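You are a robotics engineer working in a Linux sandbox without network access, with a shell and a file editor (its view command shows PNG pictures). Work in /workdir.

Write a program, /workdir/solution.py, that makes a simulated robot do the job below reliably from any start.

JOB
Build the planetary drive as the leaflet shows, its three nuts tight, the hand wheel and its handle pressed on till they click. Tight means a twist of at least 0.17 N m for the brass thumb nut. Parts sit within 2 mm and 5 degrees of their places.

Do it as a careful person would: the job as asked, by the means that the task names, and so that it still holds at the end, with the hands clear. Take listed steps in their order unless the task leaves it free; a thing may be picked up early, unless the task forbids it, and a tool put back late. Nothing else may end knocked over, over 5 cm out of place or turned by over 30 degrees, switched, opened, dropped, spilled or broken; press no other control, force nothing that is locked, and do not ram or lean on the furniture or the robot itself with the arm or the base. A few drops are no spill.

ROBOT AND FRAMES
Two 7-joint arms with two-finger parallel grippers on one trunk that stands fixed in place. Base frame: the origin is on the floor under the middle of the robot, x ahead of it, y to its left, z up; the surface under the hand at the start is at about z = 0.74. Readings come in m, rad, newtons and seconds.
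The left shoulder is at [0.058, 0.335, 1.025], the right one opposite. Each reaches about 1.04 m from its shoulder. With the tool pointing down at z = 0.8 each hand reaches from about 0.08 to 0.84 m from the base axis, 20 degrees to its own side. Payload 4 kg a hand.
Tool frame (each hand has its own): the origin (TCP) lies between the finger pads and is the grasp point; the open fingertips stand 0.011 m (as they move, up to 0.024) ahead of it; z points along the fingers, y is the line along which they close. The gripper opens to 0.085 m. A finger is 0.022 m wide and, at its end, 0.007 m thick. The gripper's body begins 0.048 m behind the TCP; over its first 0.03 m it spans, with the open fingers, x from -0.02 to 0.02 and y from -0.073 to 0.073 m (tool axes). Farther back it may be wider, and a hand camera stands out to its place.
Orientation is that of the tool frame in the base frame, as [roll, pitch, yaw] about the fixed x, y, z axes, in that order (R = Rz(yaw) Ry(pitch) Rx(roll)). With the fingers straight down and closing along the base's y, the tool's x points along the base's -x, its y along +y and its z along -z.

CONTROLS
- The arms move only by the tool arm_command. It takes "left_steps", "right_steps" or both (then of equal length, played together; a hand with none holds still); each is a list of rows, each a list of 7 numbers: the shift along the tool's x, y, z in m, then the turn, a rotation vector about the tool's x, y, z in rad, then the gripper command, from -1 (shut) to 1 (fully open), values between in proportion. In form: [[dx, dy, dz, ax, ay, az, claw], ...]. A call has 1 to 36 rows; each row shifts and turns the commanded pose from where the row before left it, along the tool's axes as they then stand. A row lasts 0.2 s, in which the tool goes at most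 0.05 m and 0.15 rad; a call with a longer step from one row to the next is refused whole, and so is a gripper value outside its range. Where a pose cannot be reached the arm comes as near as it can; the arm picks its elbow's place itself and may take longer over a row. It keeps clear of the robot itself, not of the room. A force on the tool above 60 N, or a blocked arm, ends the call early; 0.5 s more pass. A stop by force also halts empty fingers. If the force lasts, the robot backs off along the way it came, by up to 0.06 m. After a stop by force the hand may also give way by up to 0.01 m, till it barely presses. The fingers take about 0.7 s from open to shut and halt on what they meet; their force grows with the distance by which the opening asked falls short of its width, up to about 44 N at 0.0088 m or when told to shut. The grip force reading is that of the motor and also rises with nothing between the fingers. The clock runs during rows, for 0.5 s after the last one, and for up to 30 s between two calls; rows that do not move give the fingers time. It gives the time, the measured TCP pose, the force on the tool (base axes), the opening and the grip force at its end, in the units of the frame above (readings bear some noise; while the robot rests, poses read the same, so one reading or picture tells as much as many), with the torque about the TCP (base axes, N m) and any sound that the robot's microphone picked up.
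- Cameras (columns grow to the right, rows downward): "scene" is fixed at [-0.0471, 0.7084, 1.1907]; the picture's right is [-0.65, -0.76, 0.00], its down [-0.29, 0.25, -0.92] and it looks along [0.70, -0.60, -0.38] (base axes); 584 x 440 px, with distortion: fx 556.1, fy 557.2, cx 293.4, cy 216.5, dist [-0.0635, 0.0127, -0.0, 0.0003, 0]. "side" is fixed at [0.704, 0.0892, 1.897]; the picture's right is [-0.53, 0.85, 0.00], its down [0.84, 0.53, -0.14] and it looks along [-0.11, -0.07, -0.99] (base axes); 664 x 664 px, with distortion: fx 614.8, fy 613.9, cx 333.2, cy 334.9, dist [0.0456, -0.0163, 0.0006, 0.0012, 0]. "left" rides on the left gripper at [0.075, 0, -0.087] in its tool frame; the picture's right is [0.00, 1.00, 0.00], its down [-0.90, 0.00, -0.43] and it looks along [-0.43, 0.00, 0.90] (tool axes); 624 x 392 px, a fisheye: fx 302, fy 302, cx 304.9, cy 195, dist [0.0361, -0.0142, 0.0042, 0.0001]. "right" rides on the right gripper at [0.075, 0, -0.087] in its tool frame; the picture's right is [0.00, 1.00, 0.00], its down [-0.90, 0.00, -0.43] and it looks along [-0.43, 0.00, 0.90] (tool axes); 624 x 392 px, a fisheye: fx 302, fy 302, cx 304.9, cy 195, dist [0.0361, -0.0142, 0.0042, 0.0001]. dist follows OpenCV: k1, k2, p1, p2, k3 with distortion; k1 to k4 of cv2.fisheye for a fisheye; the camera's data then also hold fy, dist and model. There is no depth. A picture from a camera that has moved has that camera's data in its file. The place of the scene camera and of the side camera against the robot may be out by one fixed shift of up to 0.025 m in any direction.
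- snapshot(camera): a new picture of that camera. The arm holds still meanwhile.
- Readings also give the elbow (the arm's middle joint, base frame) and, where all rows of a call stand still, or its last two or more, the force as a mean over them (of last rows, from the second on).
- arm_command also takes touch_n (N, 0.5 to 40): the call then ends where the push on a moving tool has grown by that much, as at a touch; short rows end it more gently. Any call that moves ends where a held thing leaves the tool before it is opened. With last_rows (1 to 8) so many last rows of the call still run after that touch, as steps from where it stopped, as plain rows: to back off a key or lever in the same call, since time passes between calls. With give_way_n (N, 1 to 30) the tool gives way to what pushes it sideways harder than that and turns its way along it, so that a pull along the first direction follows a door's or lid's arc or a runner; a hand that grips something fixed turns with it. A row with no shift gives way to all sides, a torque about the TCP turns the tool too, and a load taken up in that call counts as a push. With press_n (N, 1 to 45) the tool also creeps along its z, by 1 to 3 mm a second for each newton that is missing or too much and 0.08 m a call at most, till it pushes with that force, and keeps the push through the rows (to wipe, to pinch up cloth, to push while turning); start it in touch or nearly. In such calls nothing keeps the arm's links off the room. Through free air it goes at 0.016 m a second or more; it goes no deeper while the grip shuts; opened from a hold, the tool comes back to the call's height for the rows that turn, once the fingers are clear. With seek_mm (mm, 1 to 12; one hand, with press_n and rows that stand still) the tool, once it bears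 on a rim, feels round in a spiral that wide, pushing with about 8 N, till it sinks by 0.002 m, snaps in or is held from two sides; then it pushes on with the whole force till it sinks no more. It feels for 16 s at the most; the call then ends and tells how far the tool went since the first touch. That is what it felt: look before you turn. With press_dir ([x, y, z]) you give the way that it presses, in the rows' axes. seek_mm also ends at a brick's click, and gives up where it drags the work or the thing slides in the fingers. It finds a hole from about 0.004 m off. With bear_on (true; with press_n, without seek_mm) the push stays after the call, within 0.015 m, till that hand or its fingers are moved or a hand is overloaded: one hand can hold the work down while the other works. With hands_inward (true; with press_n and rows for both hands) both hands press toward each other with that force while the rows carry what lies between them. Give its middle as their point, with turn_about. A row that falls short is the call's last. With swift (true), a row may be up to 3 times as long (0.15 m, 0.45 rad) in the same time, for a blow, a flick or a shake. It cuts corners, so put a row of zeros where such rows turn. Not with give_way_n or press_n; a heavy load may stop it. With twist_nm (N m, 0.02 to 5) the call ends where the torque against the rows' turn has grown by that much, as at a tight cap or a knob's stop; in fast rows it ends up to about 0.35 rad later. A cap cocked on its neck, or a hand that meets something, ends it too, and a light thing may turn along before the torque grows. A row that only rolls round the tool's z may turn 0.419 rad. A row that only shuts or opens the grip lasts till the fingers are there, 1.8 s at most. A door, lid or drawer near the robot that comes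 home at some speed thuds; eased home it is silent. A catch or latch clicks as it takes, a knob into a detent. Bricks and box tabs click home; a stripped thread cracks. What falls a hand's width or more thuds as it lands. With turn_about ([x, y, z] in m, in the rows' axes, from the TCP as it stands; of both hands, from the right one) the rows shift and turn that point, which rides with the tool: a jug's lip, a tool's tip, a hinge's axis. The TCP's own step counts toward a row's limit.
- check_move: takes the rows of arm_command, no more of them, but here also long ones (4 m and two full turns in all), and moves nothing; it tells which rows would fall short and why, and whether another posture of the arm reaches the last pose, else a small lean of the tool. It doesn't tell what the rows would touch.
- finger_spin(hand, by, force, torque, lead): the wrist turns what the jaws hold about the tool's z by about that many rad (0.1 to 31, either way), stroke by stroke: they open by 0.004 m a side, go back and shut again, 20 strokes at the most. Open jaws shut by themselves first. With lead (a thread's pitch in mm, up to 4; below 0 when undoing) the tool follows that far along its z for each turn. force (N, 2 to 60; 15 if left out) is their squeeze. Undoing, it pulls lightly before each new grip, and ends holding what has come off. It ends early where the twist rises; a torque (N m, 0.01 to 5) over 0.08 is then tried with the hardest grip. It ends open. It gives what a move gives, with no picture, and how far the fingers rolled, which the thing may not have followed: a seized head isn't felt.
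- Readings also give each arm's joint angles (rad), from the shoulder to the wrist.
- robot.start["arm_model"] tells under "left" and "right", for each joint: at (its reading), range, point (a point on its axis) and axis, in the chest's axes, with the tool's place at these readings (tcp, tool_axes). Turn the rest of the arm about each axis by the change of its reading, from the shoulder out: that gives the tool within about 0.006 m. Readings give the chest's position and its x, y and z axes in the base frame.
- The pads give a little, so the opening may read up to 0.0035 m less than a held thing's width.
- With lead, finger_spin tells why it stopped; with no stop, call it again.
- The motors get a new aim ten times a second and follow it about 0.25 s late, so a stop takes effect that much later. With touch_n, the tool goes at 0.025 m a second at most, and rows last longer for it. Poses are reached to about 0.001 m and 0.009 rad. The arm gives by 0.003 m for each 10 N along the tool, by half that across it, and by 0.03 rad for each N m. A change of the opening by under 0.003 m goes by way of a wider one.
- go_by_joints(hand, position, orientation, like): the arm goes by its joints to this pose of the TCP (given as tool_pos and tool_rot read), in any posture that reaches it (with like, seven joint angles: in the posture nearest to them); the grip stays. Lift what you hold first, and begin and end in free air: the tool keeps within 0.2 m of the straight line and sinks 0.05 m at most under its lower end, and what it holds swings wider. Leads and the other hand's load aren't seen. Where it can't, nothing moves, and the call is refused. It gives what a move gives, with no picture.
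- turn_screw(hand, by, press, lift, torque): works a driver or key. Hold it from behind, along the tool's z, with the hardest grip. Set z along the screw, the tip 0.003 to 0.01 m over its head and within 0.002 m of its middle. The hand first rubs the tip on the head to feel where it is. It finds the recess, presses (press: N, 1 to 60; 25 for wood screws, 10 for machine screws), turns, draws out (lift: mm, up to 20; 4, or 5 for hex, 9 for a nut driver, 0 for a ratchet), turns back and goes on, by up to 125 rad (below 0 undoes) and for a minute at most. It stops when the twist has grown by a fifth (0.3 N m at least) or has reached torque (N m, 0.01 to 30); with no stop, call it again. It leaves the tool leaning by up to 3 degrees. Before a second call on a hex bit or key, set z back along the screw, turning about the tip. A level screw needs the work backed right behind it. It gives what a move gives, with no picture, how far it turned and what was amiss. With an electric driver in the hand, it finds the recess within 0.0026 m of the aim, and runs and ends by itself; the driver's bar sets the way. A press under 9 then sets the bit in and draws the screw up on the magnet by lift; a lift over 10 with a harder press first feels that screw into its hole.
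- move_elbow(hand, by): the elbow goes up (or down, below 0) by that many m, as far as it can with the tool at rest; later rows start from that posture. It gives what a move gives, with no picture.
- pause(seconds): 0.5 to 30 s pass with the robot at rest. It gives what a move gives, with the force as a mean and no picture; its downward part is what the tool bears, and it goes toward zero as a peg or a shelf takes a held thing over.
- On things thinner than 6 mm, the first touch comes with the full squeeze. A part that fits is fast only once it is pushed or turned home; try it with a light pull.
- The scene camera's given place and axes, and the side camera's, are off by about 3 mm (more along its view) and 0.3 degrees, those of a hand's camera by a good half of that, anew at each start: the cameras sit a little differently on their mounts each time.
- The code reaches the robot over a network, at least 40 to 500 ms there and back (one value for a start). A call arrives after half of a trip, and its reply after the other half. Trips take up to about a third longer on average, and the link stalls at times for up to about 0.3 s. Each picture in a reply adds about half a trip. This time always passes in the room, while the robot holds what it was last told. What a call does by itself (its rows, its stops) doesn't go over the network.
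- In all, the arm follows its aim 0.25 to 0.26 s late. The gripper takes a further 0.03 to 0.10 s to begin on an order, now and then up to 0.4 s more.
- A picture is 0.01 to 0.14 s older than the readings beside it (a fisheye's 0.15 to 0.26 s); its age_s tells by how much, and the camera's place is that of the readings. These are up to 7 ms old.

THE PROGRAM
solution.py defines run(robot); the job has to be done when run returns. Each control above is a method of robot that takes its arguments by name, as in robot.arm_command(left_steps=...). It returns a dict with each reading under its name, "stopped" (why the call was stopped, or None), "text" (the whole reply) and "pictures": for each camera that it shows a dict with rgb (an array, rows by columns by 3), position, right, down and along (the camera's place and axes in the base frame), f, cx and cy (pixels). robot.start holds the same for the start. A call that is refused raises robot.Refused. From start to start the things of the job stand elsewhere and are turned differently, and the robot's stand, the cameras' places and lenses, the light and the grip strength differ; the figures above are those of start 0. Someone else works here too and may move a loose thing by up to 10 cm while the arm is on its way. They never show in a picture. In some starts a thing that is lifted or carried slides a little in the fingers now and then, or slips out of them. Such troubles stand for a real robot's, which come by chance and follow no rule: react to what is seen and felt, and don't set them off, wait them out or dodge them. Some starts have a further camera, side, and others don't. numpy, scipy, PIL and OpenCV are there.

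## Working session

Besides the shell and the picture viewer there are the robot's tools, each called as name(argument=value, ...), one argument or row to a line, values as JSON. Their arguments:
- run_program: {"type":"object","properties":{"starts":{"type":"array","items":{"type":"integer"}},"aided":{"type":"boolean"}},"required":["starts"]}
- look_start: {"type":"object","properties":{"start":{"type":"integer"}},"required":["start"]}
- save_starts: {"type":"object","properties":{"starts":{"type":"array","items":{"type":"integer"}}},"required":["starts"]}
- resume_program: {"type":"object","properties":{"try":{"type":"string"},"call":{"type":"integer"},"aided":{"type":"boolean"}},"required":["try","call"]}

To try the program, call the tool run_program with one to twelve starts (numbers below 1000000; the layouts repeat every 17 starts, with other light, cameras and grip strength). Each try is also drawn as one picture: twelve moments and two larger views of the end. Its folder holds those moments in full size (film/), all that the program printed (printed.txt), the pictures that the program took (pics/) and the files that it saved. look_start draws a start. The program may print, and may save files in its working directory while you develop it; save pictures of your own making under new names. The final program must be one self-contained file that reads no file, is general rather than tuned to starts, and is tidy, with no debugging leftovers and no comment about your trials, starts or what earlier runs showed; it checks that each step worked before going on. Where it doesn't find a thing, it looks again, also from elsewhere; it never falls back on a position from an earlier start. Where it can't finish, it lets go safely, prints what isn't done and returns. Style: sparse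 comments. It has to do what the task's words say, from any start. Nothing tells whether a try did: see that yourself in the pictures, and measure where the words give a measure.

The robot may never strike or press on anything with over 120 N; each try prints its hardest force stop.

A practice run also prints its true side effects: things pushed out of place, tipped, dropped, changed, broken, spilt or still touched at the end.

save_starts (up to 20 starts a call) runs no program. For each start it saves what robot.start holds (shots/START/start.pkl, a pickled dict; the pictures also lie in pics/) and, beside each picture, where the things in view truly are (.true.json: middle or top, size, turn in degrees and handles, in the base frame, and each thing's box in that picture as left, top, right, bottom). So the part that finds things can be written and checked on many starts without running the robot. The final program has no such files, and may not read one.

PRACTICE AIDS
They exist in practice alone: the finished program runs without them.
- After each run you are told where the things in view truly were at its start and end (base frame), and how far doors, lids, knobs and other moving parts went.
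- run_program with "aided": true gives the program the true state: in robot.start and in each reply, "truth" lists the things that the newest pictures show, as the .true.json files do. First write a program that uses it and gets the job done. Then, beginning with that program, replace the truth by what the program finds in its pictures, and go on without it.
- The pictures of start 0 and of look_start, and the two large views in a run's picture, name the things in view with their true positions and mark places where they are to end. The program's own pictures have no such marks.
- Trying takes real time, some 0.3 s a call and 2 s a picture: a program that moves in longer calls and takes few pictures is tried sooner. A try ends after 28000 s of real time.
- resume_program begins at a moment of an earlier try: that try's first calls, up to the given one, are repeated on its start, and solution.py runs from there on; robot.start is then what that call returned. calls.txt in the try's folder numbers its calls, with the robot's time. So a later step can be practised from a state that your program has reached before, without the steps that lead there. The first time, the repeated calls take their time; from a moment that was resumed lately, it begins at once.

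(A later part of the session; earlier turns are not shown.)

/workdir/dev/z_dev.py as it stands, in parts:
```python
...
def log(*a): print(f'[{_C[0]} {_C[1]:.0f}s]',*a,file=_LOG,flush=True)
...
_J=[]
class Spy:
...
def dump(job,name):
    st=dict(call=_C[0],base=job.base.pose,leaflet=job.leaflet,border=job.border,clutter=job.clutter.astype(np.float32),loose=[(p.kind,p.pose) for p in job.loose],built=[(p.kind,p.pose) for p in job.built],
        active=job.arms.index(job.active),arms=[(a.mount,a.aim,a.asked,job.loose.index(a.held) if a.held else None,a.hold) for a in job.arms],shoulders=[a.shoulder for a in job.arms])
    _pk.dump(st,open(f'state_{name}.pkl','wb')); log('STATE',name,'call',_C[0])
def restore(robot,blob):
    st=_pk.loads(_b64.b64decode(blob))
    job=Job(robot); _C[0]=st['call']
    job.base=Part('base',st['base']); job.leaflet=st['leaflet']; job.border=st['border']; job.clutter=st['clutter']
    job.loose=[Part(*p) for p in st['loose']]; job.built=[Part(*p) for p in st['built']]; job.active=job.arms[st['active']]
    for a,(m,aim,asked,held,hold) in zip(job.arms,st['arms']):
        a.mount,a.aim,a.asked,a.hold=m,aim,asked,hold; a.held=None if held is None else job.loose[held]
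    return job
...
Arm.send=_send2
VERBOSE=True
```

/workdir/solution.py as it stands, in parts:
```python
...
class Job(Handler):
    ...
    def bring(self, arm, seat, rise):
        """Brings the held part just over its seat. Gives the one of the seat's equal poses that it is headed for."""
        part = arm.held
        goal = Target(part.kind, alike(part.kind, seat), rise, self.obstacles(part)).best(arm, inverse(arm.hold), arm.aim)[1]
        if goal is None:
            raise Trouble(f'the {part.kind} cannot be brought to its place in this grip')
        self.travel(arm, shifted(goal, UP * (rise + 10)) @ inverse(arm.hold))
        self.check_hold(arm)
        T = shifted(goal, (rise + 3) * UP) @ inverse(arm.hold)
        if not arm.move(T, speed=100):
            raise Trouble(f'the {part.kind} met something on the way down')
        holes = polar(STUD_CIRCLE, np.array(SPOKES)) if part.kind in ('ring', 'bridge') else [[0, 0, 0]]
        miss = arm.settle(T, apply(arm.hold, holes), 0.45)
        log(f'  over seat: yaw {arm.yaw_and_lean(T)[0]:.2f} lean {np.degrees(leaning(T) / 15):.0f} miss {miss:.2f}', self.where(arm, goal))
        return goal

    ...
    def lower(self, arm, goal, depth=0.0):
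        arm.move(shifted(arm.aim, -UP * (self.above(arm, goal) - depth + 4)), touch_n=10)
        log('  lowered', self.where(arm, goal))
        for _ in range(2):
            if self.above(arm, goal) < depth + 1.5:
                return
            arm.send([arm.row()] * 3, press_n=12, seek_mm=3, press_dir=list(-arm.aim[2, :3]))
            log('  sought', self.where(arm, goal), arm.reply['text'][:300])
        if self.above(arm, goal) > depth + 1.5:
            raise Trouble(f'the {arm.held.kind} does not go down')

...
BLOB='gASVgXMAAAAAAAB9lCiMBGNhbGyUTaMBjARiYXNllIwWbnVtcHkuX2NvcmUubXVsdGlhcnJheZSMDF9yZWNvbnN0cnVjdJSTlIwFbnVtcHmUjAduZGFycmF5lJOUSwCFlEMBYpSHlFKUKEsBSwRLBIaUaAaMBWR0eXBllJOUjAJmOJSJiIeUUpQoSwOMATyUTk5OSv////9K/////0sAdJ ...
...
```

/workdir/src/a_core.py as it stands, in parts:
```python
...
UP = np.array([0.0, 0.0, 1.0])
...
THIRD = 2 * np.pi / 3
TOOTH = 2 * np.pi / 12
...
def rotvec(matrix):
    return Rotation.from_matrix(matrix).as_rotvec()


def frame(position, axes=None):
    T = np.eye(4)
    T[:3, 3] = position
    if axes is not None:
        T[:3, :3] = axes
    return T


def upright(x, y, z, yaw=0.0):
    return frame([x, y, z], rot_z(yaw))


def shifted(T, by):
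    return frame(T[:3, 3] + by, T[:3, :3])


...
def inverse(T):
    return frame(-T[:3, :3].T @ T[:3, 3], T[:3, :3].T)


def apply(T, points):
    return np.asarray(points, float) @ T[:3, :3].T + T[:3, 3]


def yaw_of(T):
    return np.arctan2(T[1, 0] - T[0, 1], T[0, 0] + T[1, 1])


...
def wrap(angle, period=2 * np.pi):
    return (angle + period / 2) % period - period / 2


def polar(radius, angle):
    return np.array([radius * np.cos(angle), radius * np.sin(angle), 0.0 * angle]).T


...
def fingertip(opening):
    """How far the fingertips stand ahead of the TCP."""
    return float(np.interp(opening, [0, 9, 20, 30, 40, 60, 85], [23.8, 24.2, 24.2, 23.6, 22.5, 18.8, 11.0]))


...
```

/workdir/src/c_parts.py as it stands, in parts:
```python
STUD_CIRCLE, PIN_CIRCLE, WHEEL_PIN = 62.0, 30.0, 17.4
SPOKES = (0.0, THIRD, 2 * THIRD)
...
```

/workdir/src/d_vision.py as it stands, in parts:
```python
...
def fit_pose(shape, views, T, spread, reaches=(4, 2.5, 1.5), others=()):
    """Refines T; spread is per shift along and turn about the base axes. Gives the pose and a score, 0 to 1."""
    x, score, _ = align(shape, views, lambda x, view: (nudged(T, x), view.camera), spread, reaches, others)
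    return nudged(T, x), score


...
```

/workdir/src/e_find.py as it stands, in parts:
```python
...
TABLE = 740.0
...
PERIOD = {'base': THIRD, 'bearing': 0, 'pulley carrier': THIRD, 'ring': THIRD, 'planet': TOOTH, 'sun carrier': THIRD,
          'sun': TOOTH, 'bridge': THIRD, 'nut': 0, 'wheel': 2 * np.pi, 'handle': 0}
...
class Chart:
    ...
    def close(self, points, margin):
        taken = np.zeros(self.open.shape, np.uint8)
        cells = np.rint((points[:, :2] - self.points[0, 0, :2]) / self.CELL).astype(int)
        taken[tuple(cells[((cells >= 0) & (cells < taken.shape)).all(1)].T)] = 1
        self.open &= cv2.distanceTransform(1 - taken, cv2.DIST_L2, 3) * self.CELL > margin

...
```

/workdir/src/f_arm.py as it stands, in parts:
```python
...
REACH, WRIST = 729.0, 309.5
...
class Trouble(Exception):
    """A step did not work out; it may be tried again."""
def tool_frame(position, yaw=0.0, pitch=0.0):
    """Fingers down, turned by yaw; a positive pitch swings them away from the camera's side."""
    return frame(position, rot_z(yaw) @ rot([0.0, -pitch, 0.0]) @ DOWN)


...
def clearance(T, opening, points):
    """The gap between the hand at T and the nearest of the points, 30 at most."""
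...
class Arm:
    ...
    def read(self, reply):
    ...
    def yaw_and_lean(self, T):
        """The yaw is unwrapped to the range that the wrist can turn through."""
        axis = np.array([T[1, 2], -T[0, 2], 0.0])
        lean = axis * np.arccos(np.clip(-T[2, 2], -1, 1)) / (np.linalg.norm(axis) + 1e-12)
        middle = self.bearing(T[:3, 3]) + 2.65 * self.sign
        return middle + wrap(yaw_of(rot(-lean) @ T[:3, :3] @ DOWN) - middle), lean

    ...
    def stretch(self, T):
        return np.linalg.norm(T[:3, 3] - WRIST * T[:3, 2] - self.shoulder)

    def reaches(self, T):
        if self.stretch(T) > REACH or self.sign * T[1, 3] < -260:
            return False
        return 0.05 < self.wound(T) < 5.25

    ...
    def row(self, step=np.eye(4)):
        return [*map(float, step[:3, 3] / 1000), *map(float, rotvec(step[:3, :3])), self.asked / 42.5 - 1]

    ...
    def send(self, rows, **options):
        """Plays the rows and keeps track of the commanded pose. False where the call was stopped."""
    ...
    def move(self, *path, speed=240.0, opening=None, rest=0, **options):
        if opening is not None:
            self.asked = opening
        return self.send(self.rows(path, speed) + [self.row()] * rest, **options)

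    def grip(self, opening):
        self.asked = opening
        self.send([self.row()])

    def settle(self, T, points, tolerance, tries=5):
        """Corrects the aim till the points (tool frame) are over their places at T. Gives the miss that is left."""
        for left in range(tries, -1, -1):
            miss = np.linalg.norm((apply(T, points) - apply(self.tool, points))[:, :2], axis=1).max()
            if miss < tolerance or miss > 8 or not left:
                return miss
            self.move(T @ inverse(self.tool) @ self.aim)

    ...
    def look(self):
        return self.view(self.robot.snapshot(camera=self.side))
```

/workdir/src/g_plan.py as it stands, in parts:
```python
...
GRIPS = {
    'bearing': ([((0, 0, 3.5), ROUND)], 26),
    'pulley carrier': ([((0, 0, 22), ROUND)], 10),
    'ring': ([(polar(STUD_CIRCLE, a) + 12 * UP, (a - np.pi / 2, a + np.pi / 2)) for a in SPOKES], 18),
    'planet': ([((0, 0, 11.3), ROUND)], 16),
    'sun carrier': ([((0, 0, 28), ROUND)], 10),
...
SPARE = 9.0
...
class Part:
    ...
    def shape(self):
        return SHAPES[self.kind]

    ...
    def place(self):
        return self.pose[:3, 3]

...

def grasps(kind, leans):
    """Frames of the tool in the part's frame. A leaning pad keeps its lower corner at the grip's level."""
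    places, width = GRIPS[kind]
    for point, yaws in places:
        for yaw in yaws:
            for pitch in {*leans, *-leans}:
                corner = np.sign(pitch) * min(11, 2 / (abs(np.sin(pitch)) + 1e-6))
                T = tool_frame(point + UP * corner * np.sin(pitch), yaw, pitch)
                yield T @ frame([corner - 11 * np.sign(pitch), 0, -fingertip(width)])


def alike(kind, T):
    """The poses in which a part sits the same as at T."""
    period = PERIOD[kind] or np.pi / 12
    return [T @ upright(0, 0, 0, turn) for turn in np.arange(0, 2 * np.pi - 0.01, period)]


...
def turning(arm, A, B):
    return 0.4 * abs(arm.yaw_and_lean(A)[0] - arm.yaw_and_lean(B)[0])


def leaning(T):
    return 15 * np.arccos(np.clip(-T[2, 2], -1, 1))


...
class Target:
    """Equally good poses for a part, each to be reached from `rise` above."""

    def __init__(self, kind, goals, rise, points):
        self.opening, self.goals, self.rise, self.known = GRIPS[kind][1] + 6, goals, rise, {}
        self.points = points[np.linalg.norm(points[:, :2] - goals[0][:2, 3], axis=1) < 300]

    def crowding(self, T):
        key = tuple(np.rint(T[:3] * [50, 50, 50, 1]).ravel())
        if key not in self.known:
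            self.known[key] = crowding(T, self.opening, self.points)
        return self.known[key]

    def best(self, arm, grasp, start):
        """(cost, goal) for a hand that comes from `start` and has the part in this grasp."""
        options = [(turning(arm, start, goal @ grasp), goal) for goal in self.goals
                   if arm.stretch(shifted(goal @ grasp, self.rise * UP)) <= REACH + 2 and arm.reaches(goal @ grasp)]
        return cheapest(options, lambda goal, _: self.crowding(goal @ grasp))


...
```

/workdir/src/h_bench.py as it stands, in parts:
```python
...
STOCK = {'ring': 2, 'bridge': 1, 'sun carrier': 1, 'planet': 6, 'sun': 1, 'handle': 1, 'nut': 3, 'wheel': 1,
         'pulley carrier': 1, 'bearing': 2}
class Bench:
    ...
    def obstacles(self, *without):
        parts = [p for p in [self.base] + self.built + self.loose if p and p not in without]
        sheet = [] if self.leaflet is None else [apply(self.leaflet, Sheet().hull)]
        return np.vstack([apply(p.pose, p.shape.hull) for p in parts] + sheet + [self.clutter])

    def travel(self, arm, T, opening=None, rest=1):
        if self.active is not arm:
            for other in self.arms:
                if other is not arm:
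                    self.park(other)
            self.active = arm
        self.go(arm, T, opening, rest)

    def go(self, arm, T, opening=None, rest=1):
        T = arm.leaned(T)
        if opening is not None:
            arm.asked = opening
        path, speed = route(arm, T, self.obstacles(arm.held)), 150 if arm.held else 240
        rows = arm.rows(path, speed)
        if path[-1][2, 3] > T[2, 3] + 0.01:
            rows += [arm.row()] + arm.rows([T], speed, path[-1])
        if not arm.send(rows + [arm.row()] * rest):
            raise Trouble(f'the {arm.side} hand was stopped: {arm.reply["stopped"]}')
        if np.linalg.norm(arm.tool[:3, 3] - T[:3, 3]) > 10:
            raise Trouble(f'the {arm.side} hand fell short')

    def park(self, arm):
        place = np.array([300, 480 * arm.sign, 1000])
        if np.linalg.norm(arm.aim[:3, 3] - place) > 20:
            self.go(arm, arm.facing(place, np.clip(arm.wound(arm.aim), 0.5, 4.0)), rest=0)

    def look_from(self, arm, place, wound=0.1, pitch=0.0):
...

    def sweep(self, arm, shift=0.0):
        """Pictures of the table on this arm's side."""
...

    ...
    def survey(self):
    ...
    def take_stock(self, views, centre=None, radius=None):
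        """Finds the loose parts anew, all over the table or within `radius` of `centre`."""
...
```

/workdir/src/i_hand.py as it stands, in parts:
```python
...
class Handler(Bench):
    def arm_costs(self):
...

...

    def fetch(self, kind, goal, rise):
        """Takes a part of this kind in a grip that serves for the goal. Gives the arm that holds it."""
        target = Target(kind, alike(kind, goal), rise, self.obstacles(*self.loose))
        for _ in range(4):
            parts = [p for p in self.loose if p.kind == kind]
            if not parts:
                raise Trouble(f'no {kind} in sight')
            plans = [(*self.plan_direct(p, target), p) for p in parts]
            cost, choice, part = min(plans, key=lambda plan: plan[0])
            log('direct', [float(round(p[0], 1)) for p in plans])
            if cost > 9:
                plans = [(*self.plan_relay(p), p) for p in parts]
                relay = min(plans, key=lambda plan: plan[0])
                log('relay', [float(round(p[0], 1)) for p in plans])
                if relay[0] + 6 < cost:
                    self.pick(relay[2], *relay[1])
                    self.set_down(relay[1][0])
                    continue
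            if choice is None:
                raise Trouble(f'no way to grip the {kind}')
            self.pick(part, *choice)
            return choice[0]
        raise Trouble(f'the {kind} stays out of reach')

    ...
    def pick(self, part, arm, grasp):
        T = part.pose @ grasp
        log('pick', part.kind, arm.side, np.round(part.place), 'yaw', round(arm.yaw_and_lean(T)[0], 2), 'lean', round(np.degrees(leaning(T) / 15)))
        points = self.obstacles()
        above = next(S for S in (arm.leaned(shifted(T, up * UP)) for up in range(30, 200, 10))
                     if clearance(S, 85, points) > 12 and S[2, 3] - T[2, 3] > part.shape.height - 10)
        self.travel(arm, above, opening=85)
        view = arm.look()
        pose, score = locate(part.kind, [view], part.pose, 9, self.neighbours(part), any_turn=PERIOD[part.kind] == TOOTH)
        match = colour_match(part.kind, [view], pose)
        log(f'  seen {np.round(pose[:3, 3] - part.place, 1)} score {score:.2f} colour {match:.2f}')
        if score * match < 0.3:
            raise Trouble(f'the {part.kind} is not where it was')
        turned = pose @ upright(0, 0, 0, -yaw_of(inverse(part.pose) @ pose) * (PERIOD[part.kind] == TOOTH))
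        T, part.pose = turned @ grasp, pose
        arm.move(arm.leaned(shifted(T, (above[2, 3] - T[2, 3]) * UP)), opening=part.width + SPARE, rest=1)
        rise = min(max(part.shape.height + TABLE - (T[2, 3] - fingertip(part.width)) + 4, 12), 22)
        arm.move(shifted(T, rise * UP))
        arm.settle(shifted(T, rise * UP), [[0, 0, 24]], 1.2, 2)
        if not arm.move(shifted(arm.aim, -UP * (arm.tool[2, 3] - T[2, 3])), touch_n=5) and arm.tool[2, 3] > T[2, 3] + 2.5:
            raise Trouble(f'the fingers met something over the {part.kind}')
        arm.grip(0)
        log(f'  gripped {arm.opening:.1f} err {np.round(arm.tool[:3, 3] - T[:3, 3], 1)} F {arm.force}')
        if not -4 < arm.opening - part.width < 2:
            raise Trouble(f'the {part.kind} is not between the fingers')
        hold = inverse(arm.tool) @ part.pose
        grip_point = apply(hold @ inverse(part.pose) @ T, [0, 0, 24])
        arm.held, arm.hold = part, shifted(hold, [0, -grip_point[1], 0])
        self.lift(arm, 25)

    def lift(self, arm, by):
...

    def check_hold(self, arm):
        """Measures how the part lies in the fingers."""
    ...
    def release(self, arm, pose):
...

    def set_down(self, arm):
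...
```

resume_program(
  try="014_start17",
  call=419,
  aided=true,
)

```text
start 17: the program ran to its end; ended at 684 s after 9 calls; force stops 0; side effects: none; picture: runs/016_start17/film.png
truly, at the start (base frame, m): ball bearing middle [0.509, -0.032, 0.744], turned 148.0 degrees; ball bearing middle [0.714, -0.407, 0.744], turned -123.0 degrees; pulley carrier middle [0.525, 0.461, 0.758], turned 170.0 degrees; sun carrier middle [0.763, -0.18, 0.761], turned 162.0 degrees; ring gear middle [0.53, 0.214, 0.752], turned -14.0 degrees; planet gear middle [0.553, -0.172, 0.749], turned 59.0 degrees; planet gear middle [0.497, 0.077, 0.749], turned 150.0 degrees; planet gear middle [0.507, -0.287, 0.749], turned 26.0 degrees; ring gear middle [0.726, 0.253, 0.752], turned -69.0 degrees; planet gear middle [0.559, 0.098, 0.749], turned -92.0 degrees; planet gear middle [0.794, 0.051, 0.749], turned 85.0 degrees; planet gear middle [0.568, -0.364, 0.749], turned -60.0 degrees; sun gear middle [0.636, -0.25, 0.765], turned -54.0 degrees; bearing bridge middle [0.66, 0.44, 0.746], turned 94.0 degrees; brass thumb nut middle [0.93, -0.317, 0.747], turned 83.0 degrees; brass thumb nut middle [0.84, -0.241, 0.747], turned -47.0 degrees
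truly, at the end (base frame, m): ball bearing middle [0.665, 0.041, 0.827], turned -45.0 degrees; pulley carrier middle [0.669, 0.046, 0.769], turned 148.0 degrees; sun carrier middle [0.67, 0.045, 0.791], turned 138.0 degrees; ring gear middle [0.673, 0.041, 0.808], turned -90.0 degrees; planet gear middle [0.681, 0.065, 0.779], turned 50.0 degrees; planet gear middle [0.635, 0.041, 0.779], turned 171.0 degrees; planet gear middle [0.684, 0.062, 0.804], turned 66.0 degrees; ring gear middle [0.673, 0.041, 0.783], turned -90.0 degrees; planet gear middle [0.679, 0.013, 0.779], turned -129.0 degrees; planet gear middle [0.674, 0.011, 0.804], turned 67.0 degrees; planet gear middle [0.635, 0.046, 0.804], turned -113.0 degrees; sun gear middle [0.665, 0.04, 0.82], turned -44.0 degrees; bearing bridge middle [0.657, 0.027, 0.827], turned 150.0 degrees; brass thumb nut middle [0.93, -0.317, 0.747], turned 83.0 degrees; brass thumb nut middle [0.634, -0.014, 0.835], turned -63.0 degrees; brass thumb nut middle [0.44, -0.05, 0.747], turned 150.0 degrees
```

```bash
cd /workdir; grep -v -e look -e ' \. ' runs/016_start17/log.txt | cut -c1-260
```

```text
[420 0s]      truth [([634.0, -14.0, 835.0], -29.0, [0.827, 0.842], 0)]
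[421 638s]    ! finger_spin ['fingers rolled: 0.035', 'strokes: 2', 'stopped: the twist at the wrist rose to the torque asked for']
[421 638s] spin 0.17 [-0.11  0.33 -0.39] wound 1.181 M [-0.01  0.02 -0.02] w 35.6 gf 0.1
[422 638s]      truth [([634.0, -14.0, 835.0], -42.0, [0.827, 0.842], 0)]
[423 649s]    ! finger_spin ['fingers rolled: 0.017', 'strokes: 2', 'stopped: the twist at the wrist rose to the torque asked for']
[423 649s] spin 0.25 [-0.11  0.43 -0.29] wound 1.319 M [-0.03  0.02  0.02] w 35.6 gf 0.1
[424 649s]      truth [([634.0, -14.0, 835.0], -53.0, [0.827, 0.842], 0)]
[425 667s]    ! finger_spin ['fingers rolled: 2.007', 'strokes: 3']
[425 667s] spin 0.35 [-0.31  0.13 -0.69] wound 2.825 M [-0.02  0.01 -0.01] w 35.1 gf 0.2
[426 667s]      truth [([634.0, -14.0, 835.0], -62.0, [0.827, 0.842], 0)]
[427 684s]    ! finger_spin ['fingers rolled: 2.007', 'strokes: 3']
[427 684s] spin 0.5 [-0.01  0.13 -0.99] wound 4.808 M [ 0.02  0.03 -0.01] w 35.5 gf 0.2
[428 684s]      truth [([634.0, -14.0, 835.0], -63.0, [0.827, 0.842], 0)]
```

```bash
cd /workdir
python - <<'E'
import re
def sub(f,a,b,n=1):
    s=open(f).read(); assert s.count(a)>=1,(f,a); open(f,'w').write(s.replace(a,b) if n==0 else s.replace(a,b,n))
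sub('src/e_find.py',"cv2.distanceTransform(1 - taken, cv2.DIST_L2, 3) * self.CELL > margin","cv2.distanceTransform(1 - taken, cv2.DIST_L2, 3) > margin / self.CELL")
sub('src/f_arm.py','''    def grip(self, opening):''','''    def turn(self, grasp, angle, lead=0.0, **options):
        """Turns clockwise about the axis of a part that is in this grasp, sinking by `lead` for each turn."""
        rolls = np.allclose(grasp[:2, 2:], 0)
        count = int(np.ceil(abs(angle) / (0.41 if rolls else 0.145)))
        step = upright(0, 0, -lead * angle / (2 * np.pi * count), -angle / count)
        return self.send([self.row(inverse(grasp) @ step @ grasp)] * count, **options)

    def trim(self):
        """Touches leave the commanded pose off the aim that is kept here; in free air the reading shows by how much."""
        off = self.tool[:3, 3] - self.aim[:3, 3]
        self.aim = shifted(self.aim, off - np.clip(off / 2, -0.6, 0.6))

    def heard(self, sound):
        return any(line.startswith('heard') and sound in line for line in self.reply['text'].splitlines())

    def grip(self, opening):''')
sub('src/f_arm.py','''    def settle(self, T, points, tolerance, tries=5):
        """Corrects the aim till the points (tool frame) are over their places at T. Gives the miss that is left."""
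        for left in range(tries, -1, -1):
            miss = np.linalg.norm((apply(T, points) - apply(self.tool, points))[:, :2], axis=1).max()
''','''    def settle(self, T, tolerance, tries=5, points=((0, 0, 24),)):
        """Corrects the aim till the points (tool frame) are at their places at T. Gives the miss that is left."""
        for left in range(tries, -1, -1):
            miss = np.linalg.norm((apply(T, points) - apply(self.tool, points)) * [1, 1, 0.6 * tolerance ** 2], axis=1).max()
''')
sub('src/i_hand.py',"arm.settle(shifted(T, rise * UP), [[0, 0, 24]], 1.2, 2)","arm.settle(shifted(T, rise * UP), 1.2, 2)")
sub('src/h_bench.py','''            raise Trouble(f'the {arm.side} hand fell short')
''','''            raise Trouble(f'the {arm.side} hand fell short')
        arm.trim()
''')
sub('src/g_plan.py','''def grasps(kind, leans):
    """Frames of the tool in the part's frame. A leaning pad keeps its lower corner at the grip's level."""
    places, width = GRIPS[kind]
    for point, yaws in places:
        for yaw in yaws:
            for pitch in {*leans, *-leans}:
                corner = np.sign(pitch) * min(11, 2 / (abs(np.sin(pitch)) + 1e-6))
                T = tool_frame(point + UP * corner * np.sin(pitch), yaw, pitch)
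                yield T @ frame([corner - 11 * np.sign(pitch), 0, -fingertip(width)])
''','''def grasp_at(point, yaw, pitch, width):
    """The tool's frame with its fingertips at a point. A leaning pad keeps its lower corner at that level."""
    corner = np.sign(pitch) * min(11, 2 / (abs(np.sin(pitch)) + 1e-6))
    T = tool_frame(point + UP * corner * np.sin(pitch), yaw, pitch)
    return T @ frame([corner - 11 * np.sign(pitch), 0, -fingertip(width)])


def grasps(kind, leans):
    places, width = GRIPS[kind]
    return [grasp_at(point, yaw, pitch, width) for point, yaws in places for yaw in yaws for pitch in {*leans, *-leans}]
''')
sub('src/g_plan.py','''    """Equally good poses for a part, each to be reached from `rise` above."""

    def __init__(self, kind, goals, rise, points):
        self.opening, self.goals, self.rise, self.known = GRIPS[kind][1] + 6, goals, rise, {}
''','''    """Equally good poses for a part, each to be reached from `rise` above and with room to turn it by `turn`."""

    def __init__(self, kind, goals, rise, points, turn=0.0):
        self.opening, self.goals, self.rise, self.known = GRIPS[kind][1] + 6, goals, rise, {}
        self.turned = upright(0, 0, 0, -turn)
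''')
sub('src/g_plan.py','''                   if arm.stretch(shifted(goal @ grasp, self.rise * UP)) <= REACH + 2 and arm.reaches(goal @ grasp)]''',
'''                   if arm.stretch(shifted(goal @ grasp, self.rise * UP)) <= REACH + 2 and arm.reaches(goal @ grasp)
                   and arm.reaches(goal @ self.turned @ grasp)]''')
sub('src/i_hand.py','''    def fetch(self, kind, goal, rise):
        """Takes a part of this kind in a grip that serves for the goal. Gives the arm that holds it."""
        target = Target(kind, alike(kind, goal), rise, self.obstacles(*self.loose))
''','''    def fetch(self, kind, target):
        """Takes a part of this kind in a grip that serves for the target. Gives the arm that holds it."""
''')
E
cat > src/j_job.py <<'E'
# ---------------------------------------------------------------- the job

THREAD, THREAD_LENGTH, FIRST_TURN = 1.0, 6.2, 0.9
CARRIER_YAW = np.pi / 3


class Step:
    """`seat` gives the part's place, `rise` is how far above that it first touches, and the hand lets go `short` above it."""

    def __init__(self, kind, seat, rise, put, finish=None, short=0.0):
        self.kind, self.seat, self.rise, self.put, self.finish, self.short = kind, seat, rise, put, finish, short


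class Job(Handler):
    def seat(self, height, radius=0.0, angle=0.0, yaw=0.0):
        return self.base.pose @ upright(*polar(radius, angle)[:2], height, yaw)

    def carrier(self):
        return [p for p in self.built if 'carrier' in p.kind][-1]

    def carrier_turn(self):
        """How far the uppermost carrier is turned from where the leaflet has it."""
        return wrap(yaw_of(inverse(self.base.pose) @ self.carrier().pose) - CARRIER_YAW, THIRD)

    def steps(self):
        def planet(height, spoke):
            a = CARRIER_YAW + self.carrier_turn() + spoke
            return self.seat(height, PIN_CIRCLE, a, -2 * a - TOOTH / 2)

        def sun(height):
            return self.seat(height, yaw=CARRIER_YAW + 4 * self.carrier_turn())

        def stage(height):
            return [Step('ring', lambda: self.seat(height), 94.5 - height, self.slide_on),
                    *(Step('planet', lambda a=a: planet(height, a), 16.5, self.slide_on) for a in SPOKES)]

        return [
            Step('bearing', lambda: self.seat(9), 7.5, self.slide_on),
            Step('pulley carrier', lambda: self.seat(10.5, yaw=CARRIER_YAW), 5.5, self.slide_on),
            *stage(30.2),
            Step('sun carrier', lambda: sun(30.2), 13.5, self.slide_on),
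            *stage(55.2),
            Step('sun', lambda: sun(55.2), 13.5, self.slide_on, self.set_train),
            Step('bridge', lambda: self.seat(80.4), 25, self.slide_on),
            Step('bearing', lambda: self.seat(82.9), 22.5, self.slide_on, self.push_home, short=8.5),
            *(Step('nut', lambda a=a: self.seat(87.4, STUD_CIRCLE, a), 9, self.start_thread, self.screw_down, THREAD_LENGTH)
              for a in SPOKES),
            Step('wheel', lambda: self.seat(96.6, yaw=-np.pi / 2), 8.5, self.press_on),
            Step('handle', lambda: self.built[-1].pose @ upright(WHEEL_PIN, 0, 11.7), 15, self.press_on)]

    def fit(self, step):
        kind, seat = step.kind, step.seat()
        target = Target(kind, alike(kind, shifted(seat, step.short * UP)), step.rise - step.short,
                        self.obstacles(*self.loose), FIRST_TURN * (kind == 'nut'))
        arm = self.fetch(kind, target)
        goal = self.bring(arm, target)
        step.put(arm, goal)
        self.leave(arm, goal if kind == 'nut' else shifted(goal, -step.short * UP))

    def bring(self, arm, target):
        """Brings the held part just over the target. Gives the one of its poses that it is headed for."""
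        part = arm.held
        goal = target.best(arm, inverse(arm.hold), arm.aim)[1]
        if goal is None:
            raise Trouble(f'the {part.kind} cannot be brought to its place in this grip')
        self.travel(arm, shifted(goal, UP * (target.rise + 10)) @ inverse(arm.hold))
        self.check_hold(arm)
        T = shifted(goal, (target.rise + 3) * UP) @ inverse(arm.hold)
        if not arm.move(T, speed=100):
            raise Trouble(f'the {part.kind} met something on the way down')
        holes = polar(STUD_CIRCLE, np.array(SPOKES)) if part.kind in ('ring', 'bridge') else [[0, 0, 0]]
        miss = arm.settle(T, 0.5, points=apply(arm.hold, holes))
        log(f'  over seat: yaw {arm.yaw_and_lean(T)[0]:.2f} lean {np.degrees(leaning(T) / 15):.0f} miss {miss:.2f}', where(arm, goal))
        return goal

    @staticmethod
    def above(arm, goal):
        return (arm.tool @ arm.hold)[2, 3] - goal[2, 3]

    def lower(self, arm, goal, force, beyond=4.0):
        arm.move(shifted(arm.aim, -UP * (self.above(arm, goal) + beyond)), touch_n=force)
        log('  lowered', where(arm, goal))

    def seek(self, arm, goal):
        arm.send([arm.row()] * 3, press_n=12, seek_mm=3, press_dir=list(-arm.aim[2, :3]))
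        log('  sought', where(arm, goal))

    def slide_on(self, arm, goal):
        self.lower(arm, goal, 10, 0.0 if arm.held.kind == 'bearing' and self.built else 4.0)
        for _ in range(2):
            if self.above(arm, goal) > 1.7:
                self.seek(arm, goal)
        if self.above(arm, goal) > 1.7:
            raise Trouble(f'the {arm.held.kind} does not go down')

    def press_on(self, arm, goal):
        for force in (10, 20, 30, 40):
            self.lower(arm, goal, force, 0.3 * force + 3)
            if arm.heard('click'):
                return
        raise Trouble(f'the {arm.held.kind} does not click')

    def start_thread(self, arm, goal):
        for again in range(3):
            self.lower(arm, goal, 5)
            if again:
                self.seek(arm, goal)
            arm.move(shifted(arm.aim, -1.5 * UP))
            arm.turn(inverse(arm.hold), FIRST_TURN, THREAD)
            log('  turned', where(arm, goal))
            free = arm.move(shifted(arm.aim, 8 * UP), touch_n=8)
            log('  pulled', where(arm, goal))
            if not free and self.above(arm, goal) < 2:
                return
            arm.turn(inverse(arm.hold), -FIRST_TURN)
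        raise Trouble('the nut does not take the thread')

    def leave(self, arm, pose):
        part = self.release(arm, pose)
        self.loose.remove(part)
        self.built.append(part)
        self.inspect(arm)

    def inspect(self, arm):
        part = self.built[-1]
        self.lift(arm, max(TABLE + 135, part.place[2] + part.shape.height + 25) - (arm.aim[2, 3] - 24))
        arm.move(opening=85, rest=4)
        view = arm.look()
        others = [(p.shape, p.pose) for p in [self.base] + self.built[:-1]]
        pose, score = fit_pose(part.shape, [view], part.pose, (1, 1, 1, 0, 0, 0.1 * bool(PERIOD[part.kind])), others=others)
        log(f'  built {part.kind} {np.round(pose[:3, 3] - part.place, 2)} yaw {np.degrees(yaw_of(inverse(part.pose) @ pose)):.1f} score {score:.2f}')
        if part.kind == 'wheel':
            part.pose = part.pose @ upright(0, 0, 0, yaw_of(inverse(part.pose) @ pose))
        if 1 < len(self.built) < 13:
            self.follow_train(view)

    def follow_train(self, view):
        """The carrier turns freely; this finds how it and its planets stand now."""
        carrier = self.carrier()
        planets = [p for p in self.built[self.built.index(carrier):] if p.kind == 'planet']
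        fixed = [(p.shape, p.pose) for p in [self.base] + self.built if p is not carrier and p not in planets]
        best = 0.0, 0.0
        for turn in (0, -0.1, 0.1, -0.2, 0.2):
            swing = self.base.pose @ upright(0, 0, 0, turn) @ inverse(self.base.pose)
            others = fixed + [(p.shape, swing @ p.pose) for p in planets]
            pose, score = fit_pose(carrier.shape, [view], swing @ carrier.pose, (0.1, 0.1, 0, 0, 0, 0.1), others=others)
            best = max(best, (score - 0.1 * abs(turn), yaw_of(inverse(carrier.pose) @ pose)))
        if best[0] > 0.25:
            self.turn_train(best[1])
        log(f'  carrier by {np.degrees(best[1]):.1f} to {np.degrees(self.carrier_turn()):.1f} score {best[0]:.2f}')

    def turn_train(self, angle):
        swing = self.base.pose @ upright(0, 0, 0, angle) @ inverse(self.base.pose)
        for part in self.built[self.built.index(self.carrier()):]:
            if part.kind != 'ring':
                part.pose = swing @ part.pose @ upright(0, 0, 0, angle * {'planet': -3, 'sun': 3}.get(part.kind, 0))

    def stroke(self, part, level):
        """The arm, the grasp, and the first and last yaw of the widest clockwise sweep in which it can hold the part."""
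        points, best = self.obstacles(part), (0,)
        for arm, penalty in self.arm_costs():
            yaws = arm.bearing(part.place) + arm.sign * np.arange(0.2, 5.15, 0.1)[::-arm.sign]
            for pitch in np.radians([0, 9, -9, 14, -14]):
                grasp, count = grasp_at(level * UP, 0, pitch, part.width), 0
                for i, yaw in enumerate(yaws):
                    T = upright(*part.place, yaw) @ grasp
                    count = count + 1 if arm.reaches(T) and clearance(T, part.width + SPARE, points) > 2 else 0
                    if count > best[0] + penalty:
                        best = count, arm, grasp, yaws[i - count + 1], yaw
                if best[0] == len(yaws):
                    break
        if best[0] < 5:
            raise Trouble(f'no room to turn the {part.kind}')
        return best[1:]

    def reach_down(self, arm, T, opening):
        self.travel(arm, shifted(T, 22 * UP), opening)
        arm.settle(shifted(T, 22 * UP), 1.0, 2)
        return arm.move(shifted(arm.aim, -UP * (arm.tool[2, 3] - T[2, 3])), touch_n=5)

    def set_train(self):
        """Turns the sun gear till the planets stand between the studs, as on the leaflet."""
        sun = self.built[-1]
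        for _ in range(3):
            if abs(self.carrier_turn()) < 0.035:
                return
            arm, grasp, first, last = self.stroke(sun, 28)
            angle = np.clip(4 * self.carrier_turn() + 0.05 * np.sign(self.carrier_turn()), last - first, first - last)
            yaw = np.clip(arm.yaw_and_lean(arm.aim)[0], last + max(angle, 0), first + min(angle, 0))
            self.reach_down(arm, upright(*sun.place, yaw) @ grasp, sun.width + SPARE)
            arm.grip(sun.width - 5)
            before = arm.yaw_and_lean(arm.tool)[0]
            arm.turn(grasp, angle, twist_nm=0.15)
            self.turn_train((arm.yaw_and_lean(arm.tool)[0] - before) / 4)
            arm.grip(sun.width + SPARE)
            self.inspect(arm)

    def push_home(self):
        """The ribs keep the fingers from taking the bearing all the way, so their tips push it."""
        bearing, arm = self.built[-1], self.active
        poses = [self.seat(0, yaw=yaw) @ grasp_at((bearing.place[2] - TABLE + 7.8) * UP, 0, pitch, 14)
                 for pitch in (0, 0.1, -0.1) for yaw in np.pi / 6 + np.arange(6) * np.pi / 3]
        T = min((T for T in poses if arm.reaches(T)), key=lambda T: leaning(T) + turning(arm, arm.aim, T))
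        self.reach_down(arm, shifted(T, 3 * UP), 14)
        arm.move(shifted(arm.aim, -UP * (arm.tool[2, 3] - T[2, 3] + 6)), touch_n=12)
        high = arm.tool[2, 3] - T[2, 3]
        log('  pushed', np.round(arm.tool[:3, 3] - T[:3, 3], 1), arm.force)
        self.lift(arm, 35)
        if high > 2:
            raise Trouble('the bearing does not go down')

    def screw_down(self):
        nut = self.built[-1]
        floor, level = TABLE + 87.4, 9.0
        arm, grasp, first, last = self.stroke(Part('nut', upright(*nut.place[:2], floor)), level, )
        log('  strokes', arm.side, round(leaning(grasp) / 15, 2), first, last)
        self.reach_down(arm, upright(*nut.place, first) @ grasp, nut.width + SPARE)
        for _ in range(int(60 / (first - last)) + 3):
            arm.settle(upright(*nut.place[:2], max(nut.place[2] - 1, floor), first) @ grasp, 0.9, 2)
            arm.grip(nut.width - 4.5)
            if arm.opening < nut.width - 2.5:
                raise Trouble('the nut is not between the fingers')
            free = arm.turn(grasp, first - last, THREAD * (nut.place[2] > floor + 1), twist_nm=0.1)
            turned = first - arm.yaw_and_lean(arm.tool)[0]
            nut.pose = shifted(nut.pose, -UP * THREAD * turned / (2 * np.pi))
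            log(f'  stroke {turned:.2f} at {nut.place[2] - floor:.2f} tool {arm.tool[2, 3] - floor - level - 24:.1f} w {arm.opening:.1f} F {arm.force}')
            arm.grip(nut.width + SPARE)
            if abs(turned) > 0.02:
                arm.turn(grasp, -turned)
            if (not free or nut.place[2] < floor - 0.7) and self.tighten(arm, nut, grasp, first, floor):
                break
        else:
            raise Trouble('the nut does not get tight')
        log(f'  tight at {nut.place[2] - floor:.2f}')
        nut.pose = upright(*nut.place[:2], floor)
        self.inspect(arm)

    def tighten(self, arm, nut, grasp, yaw, floor):
        T = upright(*nut.place[:2], max(nut.place[2], floor), yaw - 0.4) @ grasp
        for torque in (0.25, 0.19)[:1 + (nut.place[2] < floor + 0.5)]:
            arm.move(T)
            arm.settle(T, 0.8, 3)
            arm.read(self.robot.finger_spin(hand=arm.side, by=0.8, lead=THREAD, torque=torque))
            arm.aim, arm.asked = arm.tool, nut.width + SPARE
            if 'twist' in (arm.reply['stopped'] or ''):
                return True
        arm.move(upright(*T[:2, 3], 0) @ upright(0, 0, 0, 0.4) @ inverse(upright(*T[:2, 3], 0)) @ T)
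        return False

    def recover(self, kind):
        arm = self.active
        if arm.held and arm.opening < arm.held.width - 5:
            self.loose.remove(arm.held)
            arm.held = None
        if arm.held:
            self.lift(arm, 30)
            self.set_down(arm)
            return
        if arm.opening < 80 and arm.asked == 0:
            arm.grip(arm.opening + 8)
        centre = np.array([*arm.tool[:2, 3], TABLE])
        views = [self.look_from(arm, centre + [0, 0, 170], wound) for wound in (0.1, 1.8, 3.5)]
        self.take_stock(views, centre, 130)
        if sum(p.kind == kind for p in self.loose + self.built) < STOCK[kind]:
            self.take_stock(views + self.sweep(self.arms[0]) + self.sweep(self.arms[1]))

    def attempt(self, step):
        for _ in range(3):
            try:
                self.fit(step)
                break
            except Trouble as trouble:
                log('TROUBLE', trouble)
                self.recover(step.kind)
        else:
            raise Trouble(f'the {step.kind} could not be fitted')
        if step.finish:
            step.finish()


E
python - <<'E'
def sub(f,a,b):
    s=open(f).read(); assert s.count(a)==1,(f,a); open(f,'w').write(s.replace(a,b))
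f='/workdir/src/j_job.py'
sub(f,'''    def stroke(self, part, level):''','''    def stroke(self, part, place, level):''')
sub(f,"yaws = arm.bearing(part.place) +","yaws = arm.bearing(place) +")
sub(f,"T = upright(*part.place, yaw) @ grasp\n                    count","T = upright(*place, yaw) @ grasp\n                    count")
sub(f,"self.stroke(sun, 28)","self.stroke(sun, sun.place, 28)")
sub(f,"self.stroke(Part('nut', upright(*nut.place[:2], floor)), level, )","self.stroke(nut, [*nut.place[:2], floor], level)")
sub(f,"        arm.move(upright(*T[:2, 3], 0) @ upright(0, 0, 0, 0.4) @ inverse(upright(*T[:2, 3], 0)) @ T)\n","        arm.move(T)\n        arm.turn(grasp, -0.4)\n")
E
cat >> dev/z_dev.py <<'E'
def where(arm, goal):
    E = arm.tool @ arm.hold
    return f'{np.round(E[:3, 3] - goal[:3, 3], 2)} rot {np.round(np.degrees(rotvec(E[:3, :3] @ goal[:3, :3].T)), 1)} F {arm.force} w {arm.opening:.1f}'
E
sed -i 's/^VERBOSE=True/VERBOSE=False/' dev/z_dev.py
cat > dev/main1.py <<'E'
def run(robot):
    robot=Spy(robot)
    job=restore(robot,BLOB) if BLOB else Job(robot); _J.append(job)
    try:
        if not BLOB: job.survey(); dump(job,'00')
        for i,step in enumerate(job.steps()):
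            if i<len(job.built): continue
            log('=====',i,step.kind)
            job.attempt(step); dump(job,f'{i+1:02d}')
        job.park(job.active); print('done')
    except Exception:
        log(_tb.format_exc()); print(_tb.format_exc()[-300:])
E
python dev/build.py dev/main1.py runs/011_start17/state_14.pkl
```

```text
call 327
```

resume_program(
  try="011_start17",
  call=327,
)

```text
start 17: the program ran to its end; ended at 1157 s after 333 calls; force stops 0; side effects: none; picture: runs/017_start17/film.png
truly, at the start (base frame, m): ball bearing middle [0.509, -0.032, 0.744], turned 148.0 degrees; ball bearing middle [0.714, -0.407, 0.744], turned -123.0 degrees; pulley carrier middle [0.525, 0.461, 0.758], turned 170.0 degrees; sun carrier middle [0.763, -0.18, 0.761], turned 162.0 degrees; ring gear middle [0.53, 0.214, 0.752], turned -14.0 degrees; planet gear middle [0.553, -0.172, 0.749], turned 59.0 degrees; planet gear middle [0.497, 0.077, 0.749], turned 150.0 degrees; planet gear middle [0.507, -0.287, 0.749], turned 26.0 degrees; ring gear middle [0.726, 0.253, 0.752], turned -69.0 degrees; planet gear middle [0.559, 0.098, 0.749], turned -92.0 degrees; planet gear middle [0.794, 0.051, 0.749], turned 85.0 degrees; planet gear middle [0.568, -0.364, 0.749], turned -60.0 degrees; sun gear middle [0.636, -0.25, 0.765], turned -54.0 degrees; bearing bridge middle [0.66, 0.44, 0.746], turned 94.0 degrees; brass thumb nut middle [0.93, -0.317, 0.747], turned 83.0 degrees; brass thumb nut middle [0.84, -0.241, 0.747], turned -47.0 degrees
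truly, at the end (base frame, m): ball bearing middle [0.665, 0.039, 0.827], turned -48.0 degrees; pulley carrier middle [0.67, 0.046, 0.769], turned 147.0 degrees; sun carrier middle [0.671, 0.045, 0.791], turned 138.0 degrees; ring gear middle [0.673, 0.04, 0.808], turned -90.0 degrees; planet gear middle [0.682, 0.065, 0.779], turned 52.0 degrees; planet gear middle [0.636, 0.041, 0.779], turned 170.0 degrees; planet gear middle [0.686, 0.062, 0.804], turned 71.0 degrees; ring gear middle [0.673, 0.04, 0.783], turned -90.0 degrees; planet gear middle [0.679, 0.013, 0.779], turned -130.0 degrees; planet gear middle [0.675, 0.011, 0.804], turned 68.0 degrees; planet gear middle [0.637, 0.045, 0.804], turned -111.0 degrees; sun gear middle [0.665, 0.039, 0.82], turned -48.0 degrees; bearing bridge middle [0.657, 0.026, 0.827], turned 150.0 degrees; brass thumb nut middle [0.634, -0.014, 0.835], turned 51.0 degrees; brass thumb nut middle [0.634, 0.094, 0.835], turned -37.0 degrees; brass thumb nut middle [0.727, 0.04, 0.835], turned 155.0 degrees
Traceback (most recent call last):
  File "solution.py", line 1518, in run
    job.attempt(step); dump(job,f'{i+1:02d}')
    ~~~~~~~~~~~^^^^^^
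  File "solution.py", line 1452, in attempt
    raise Trouble(f'the {step.kind} could not be fitted')
<run_path>.Trouble: the wheel could not be fitted
```

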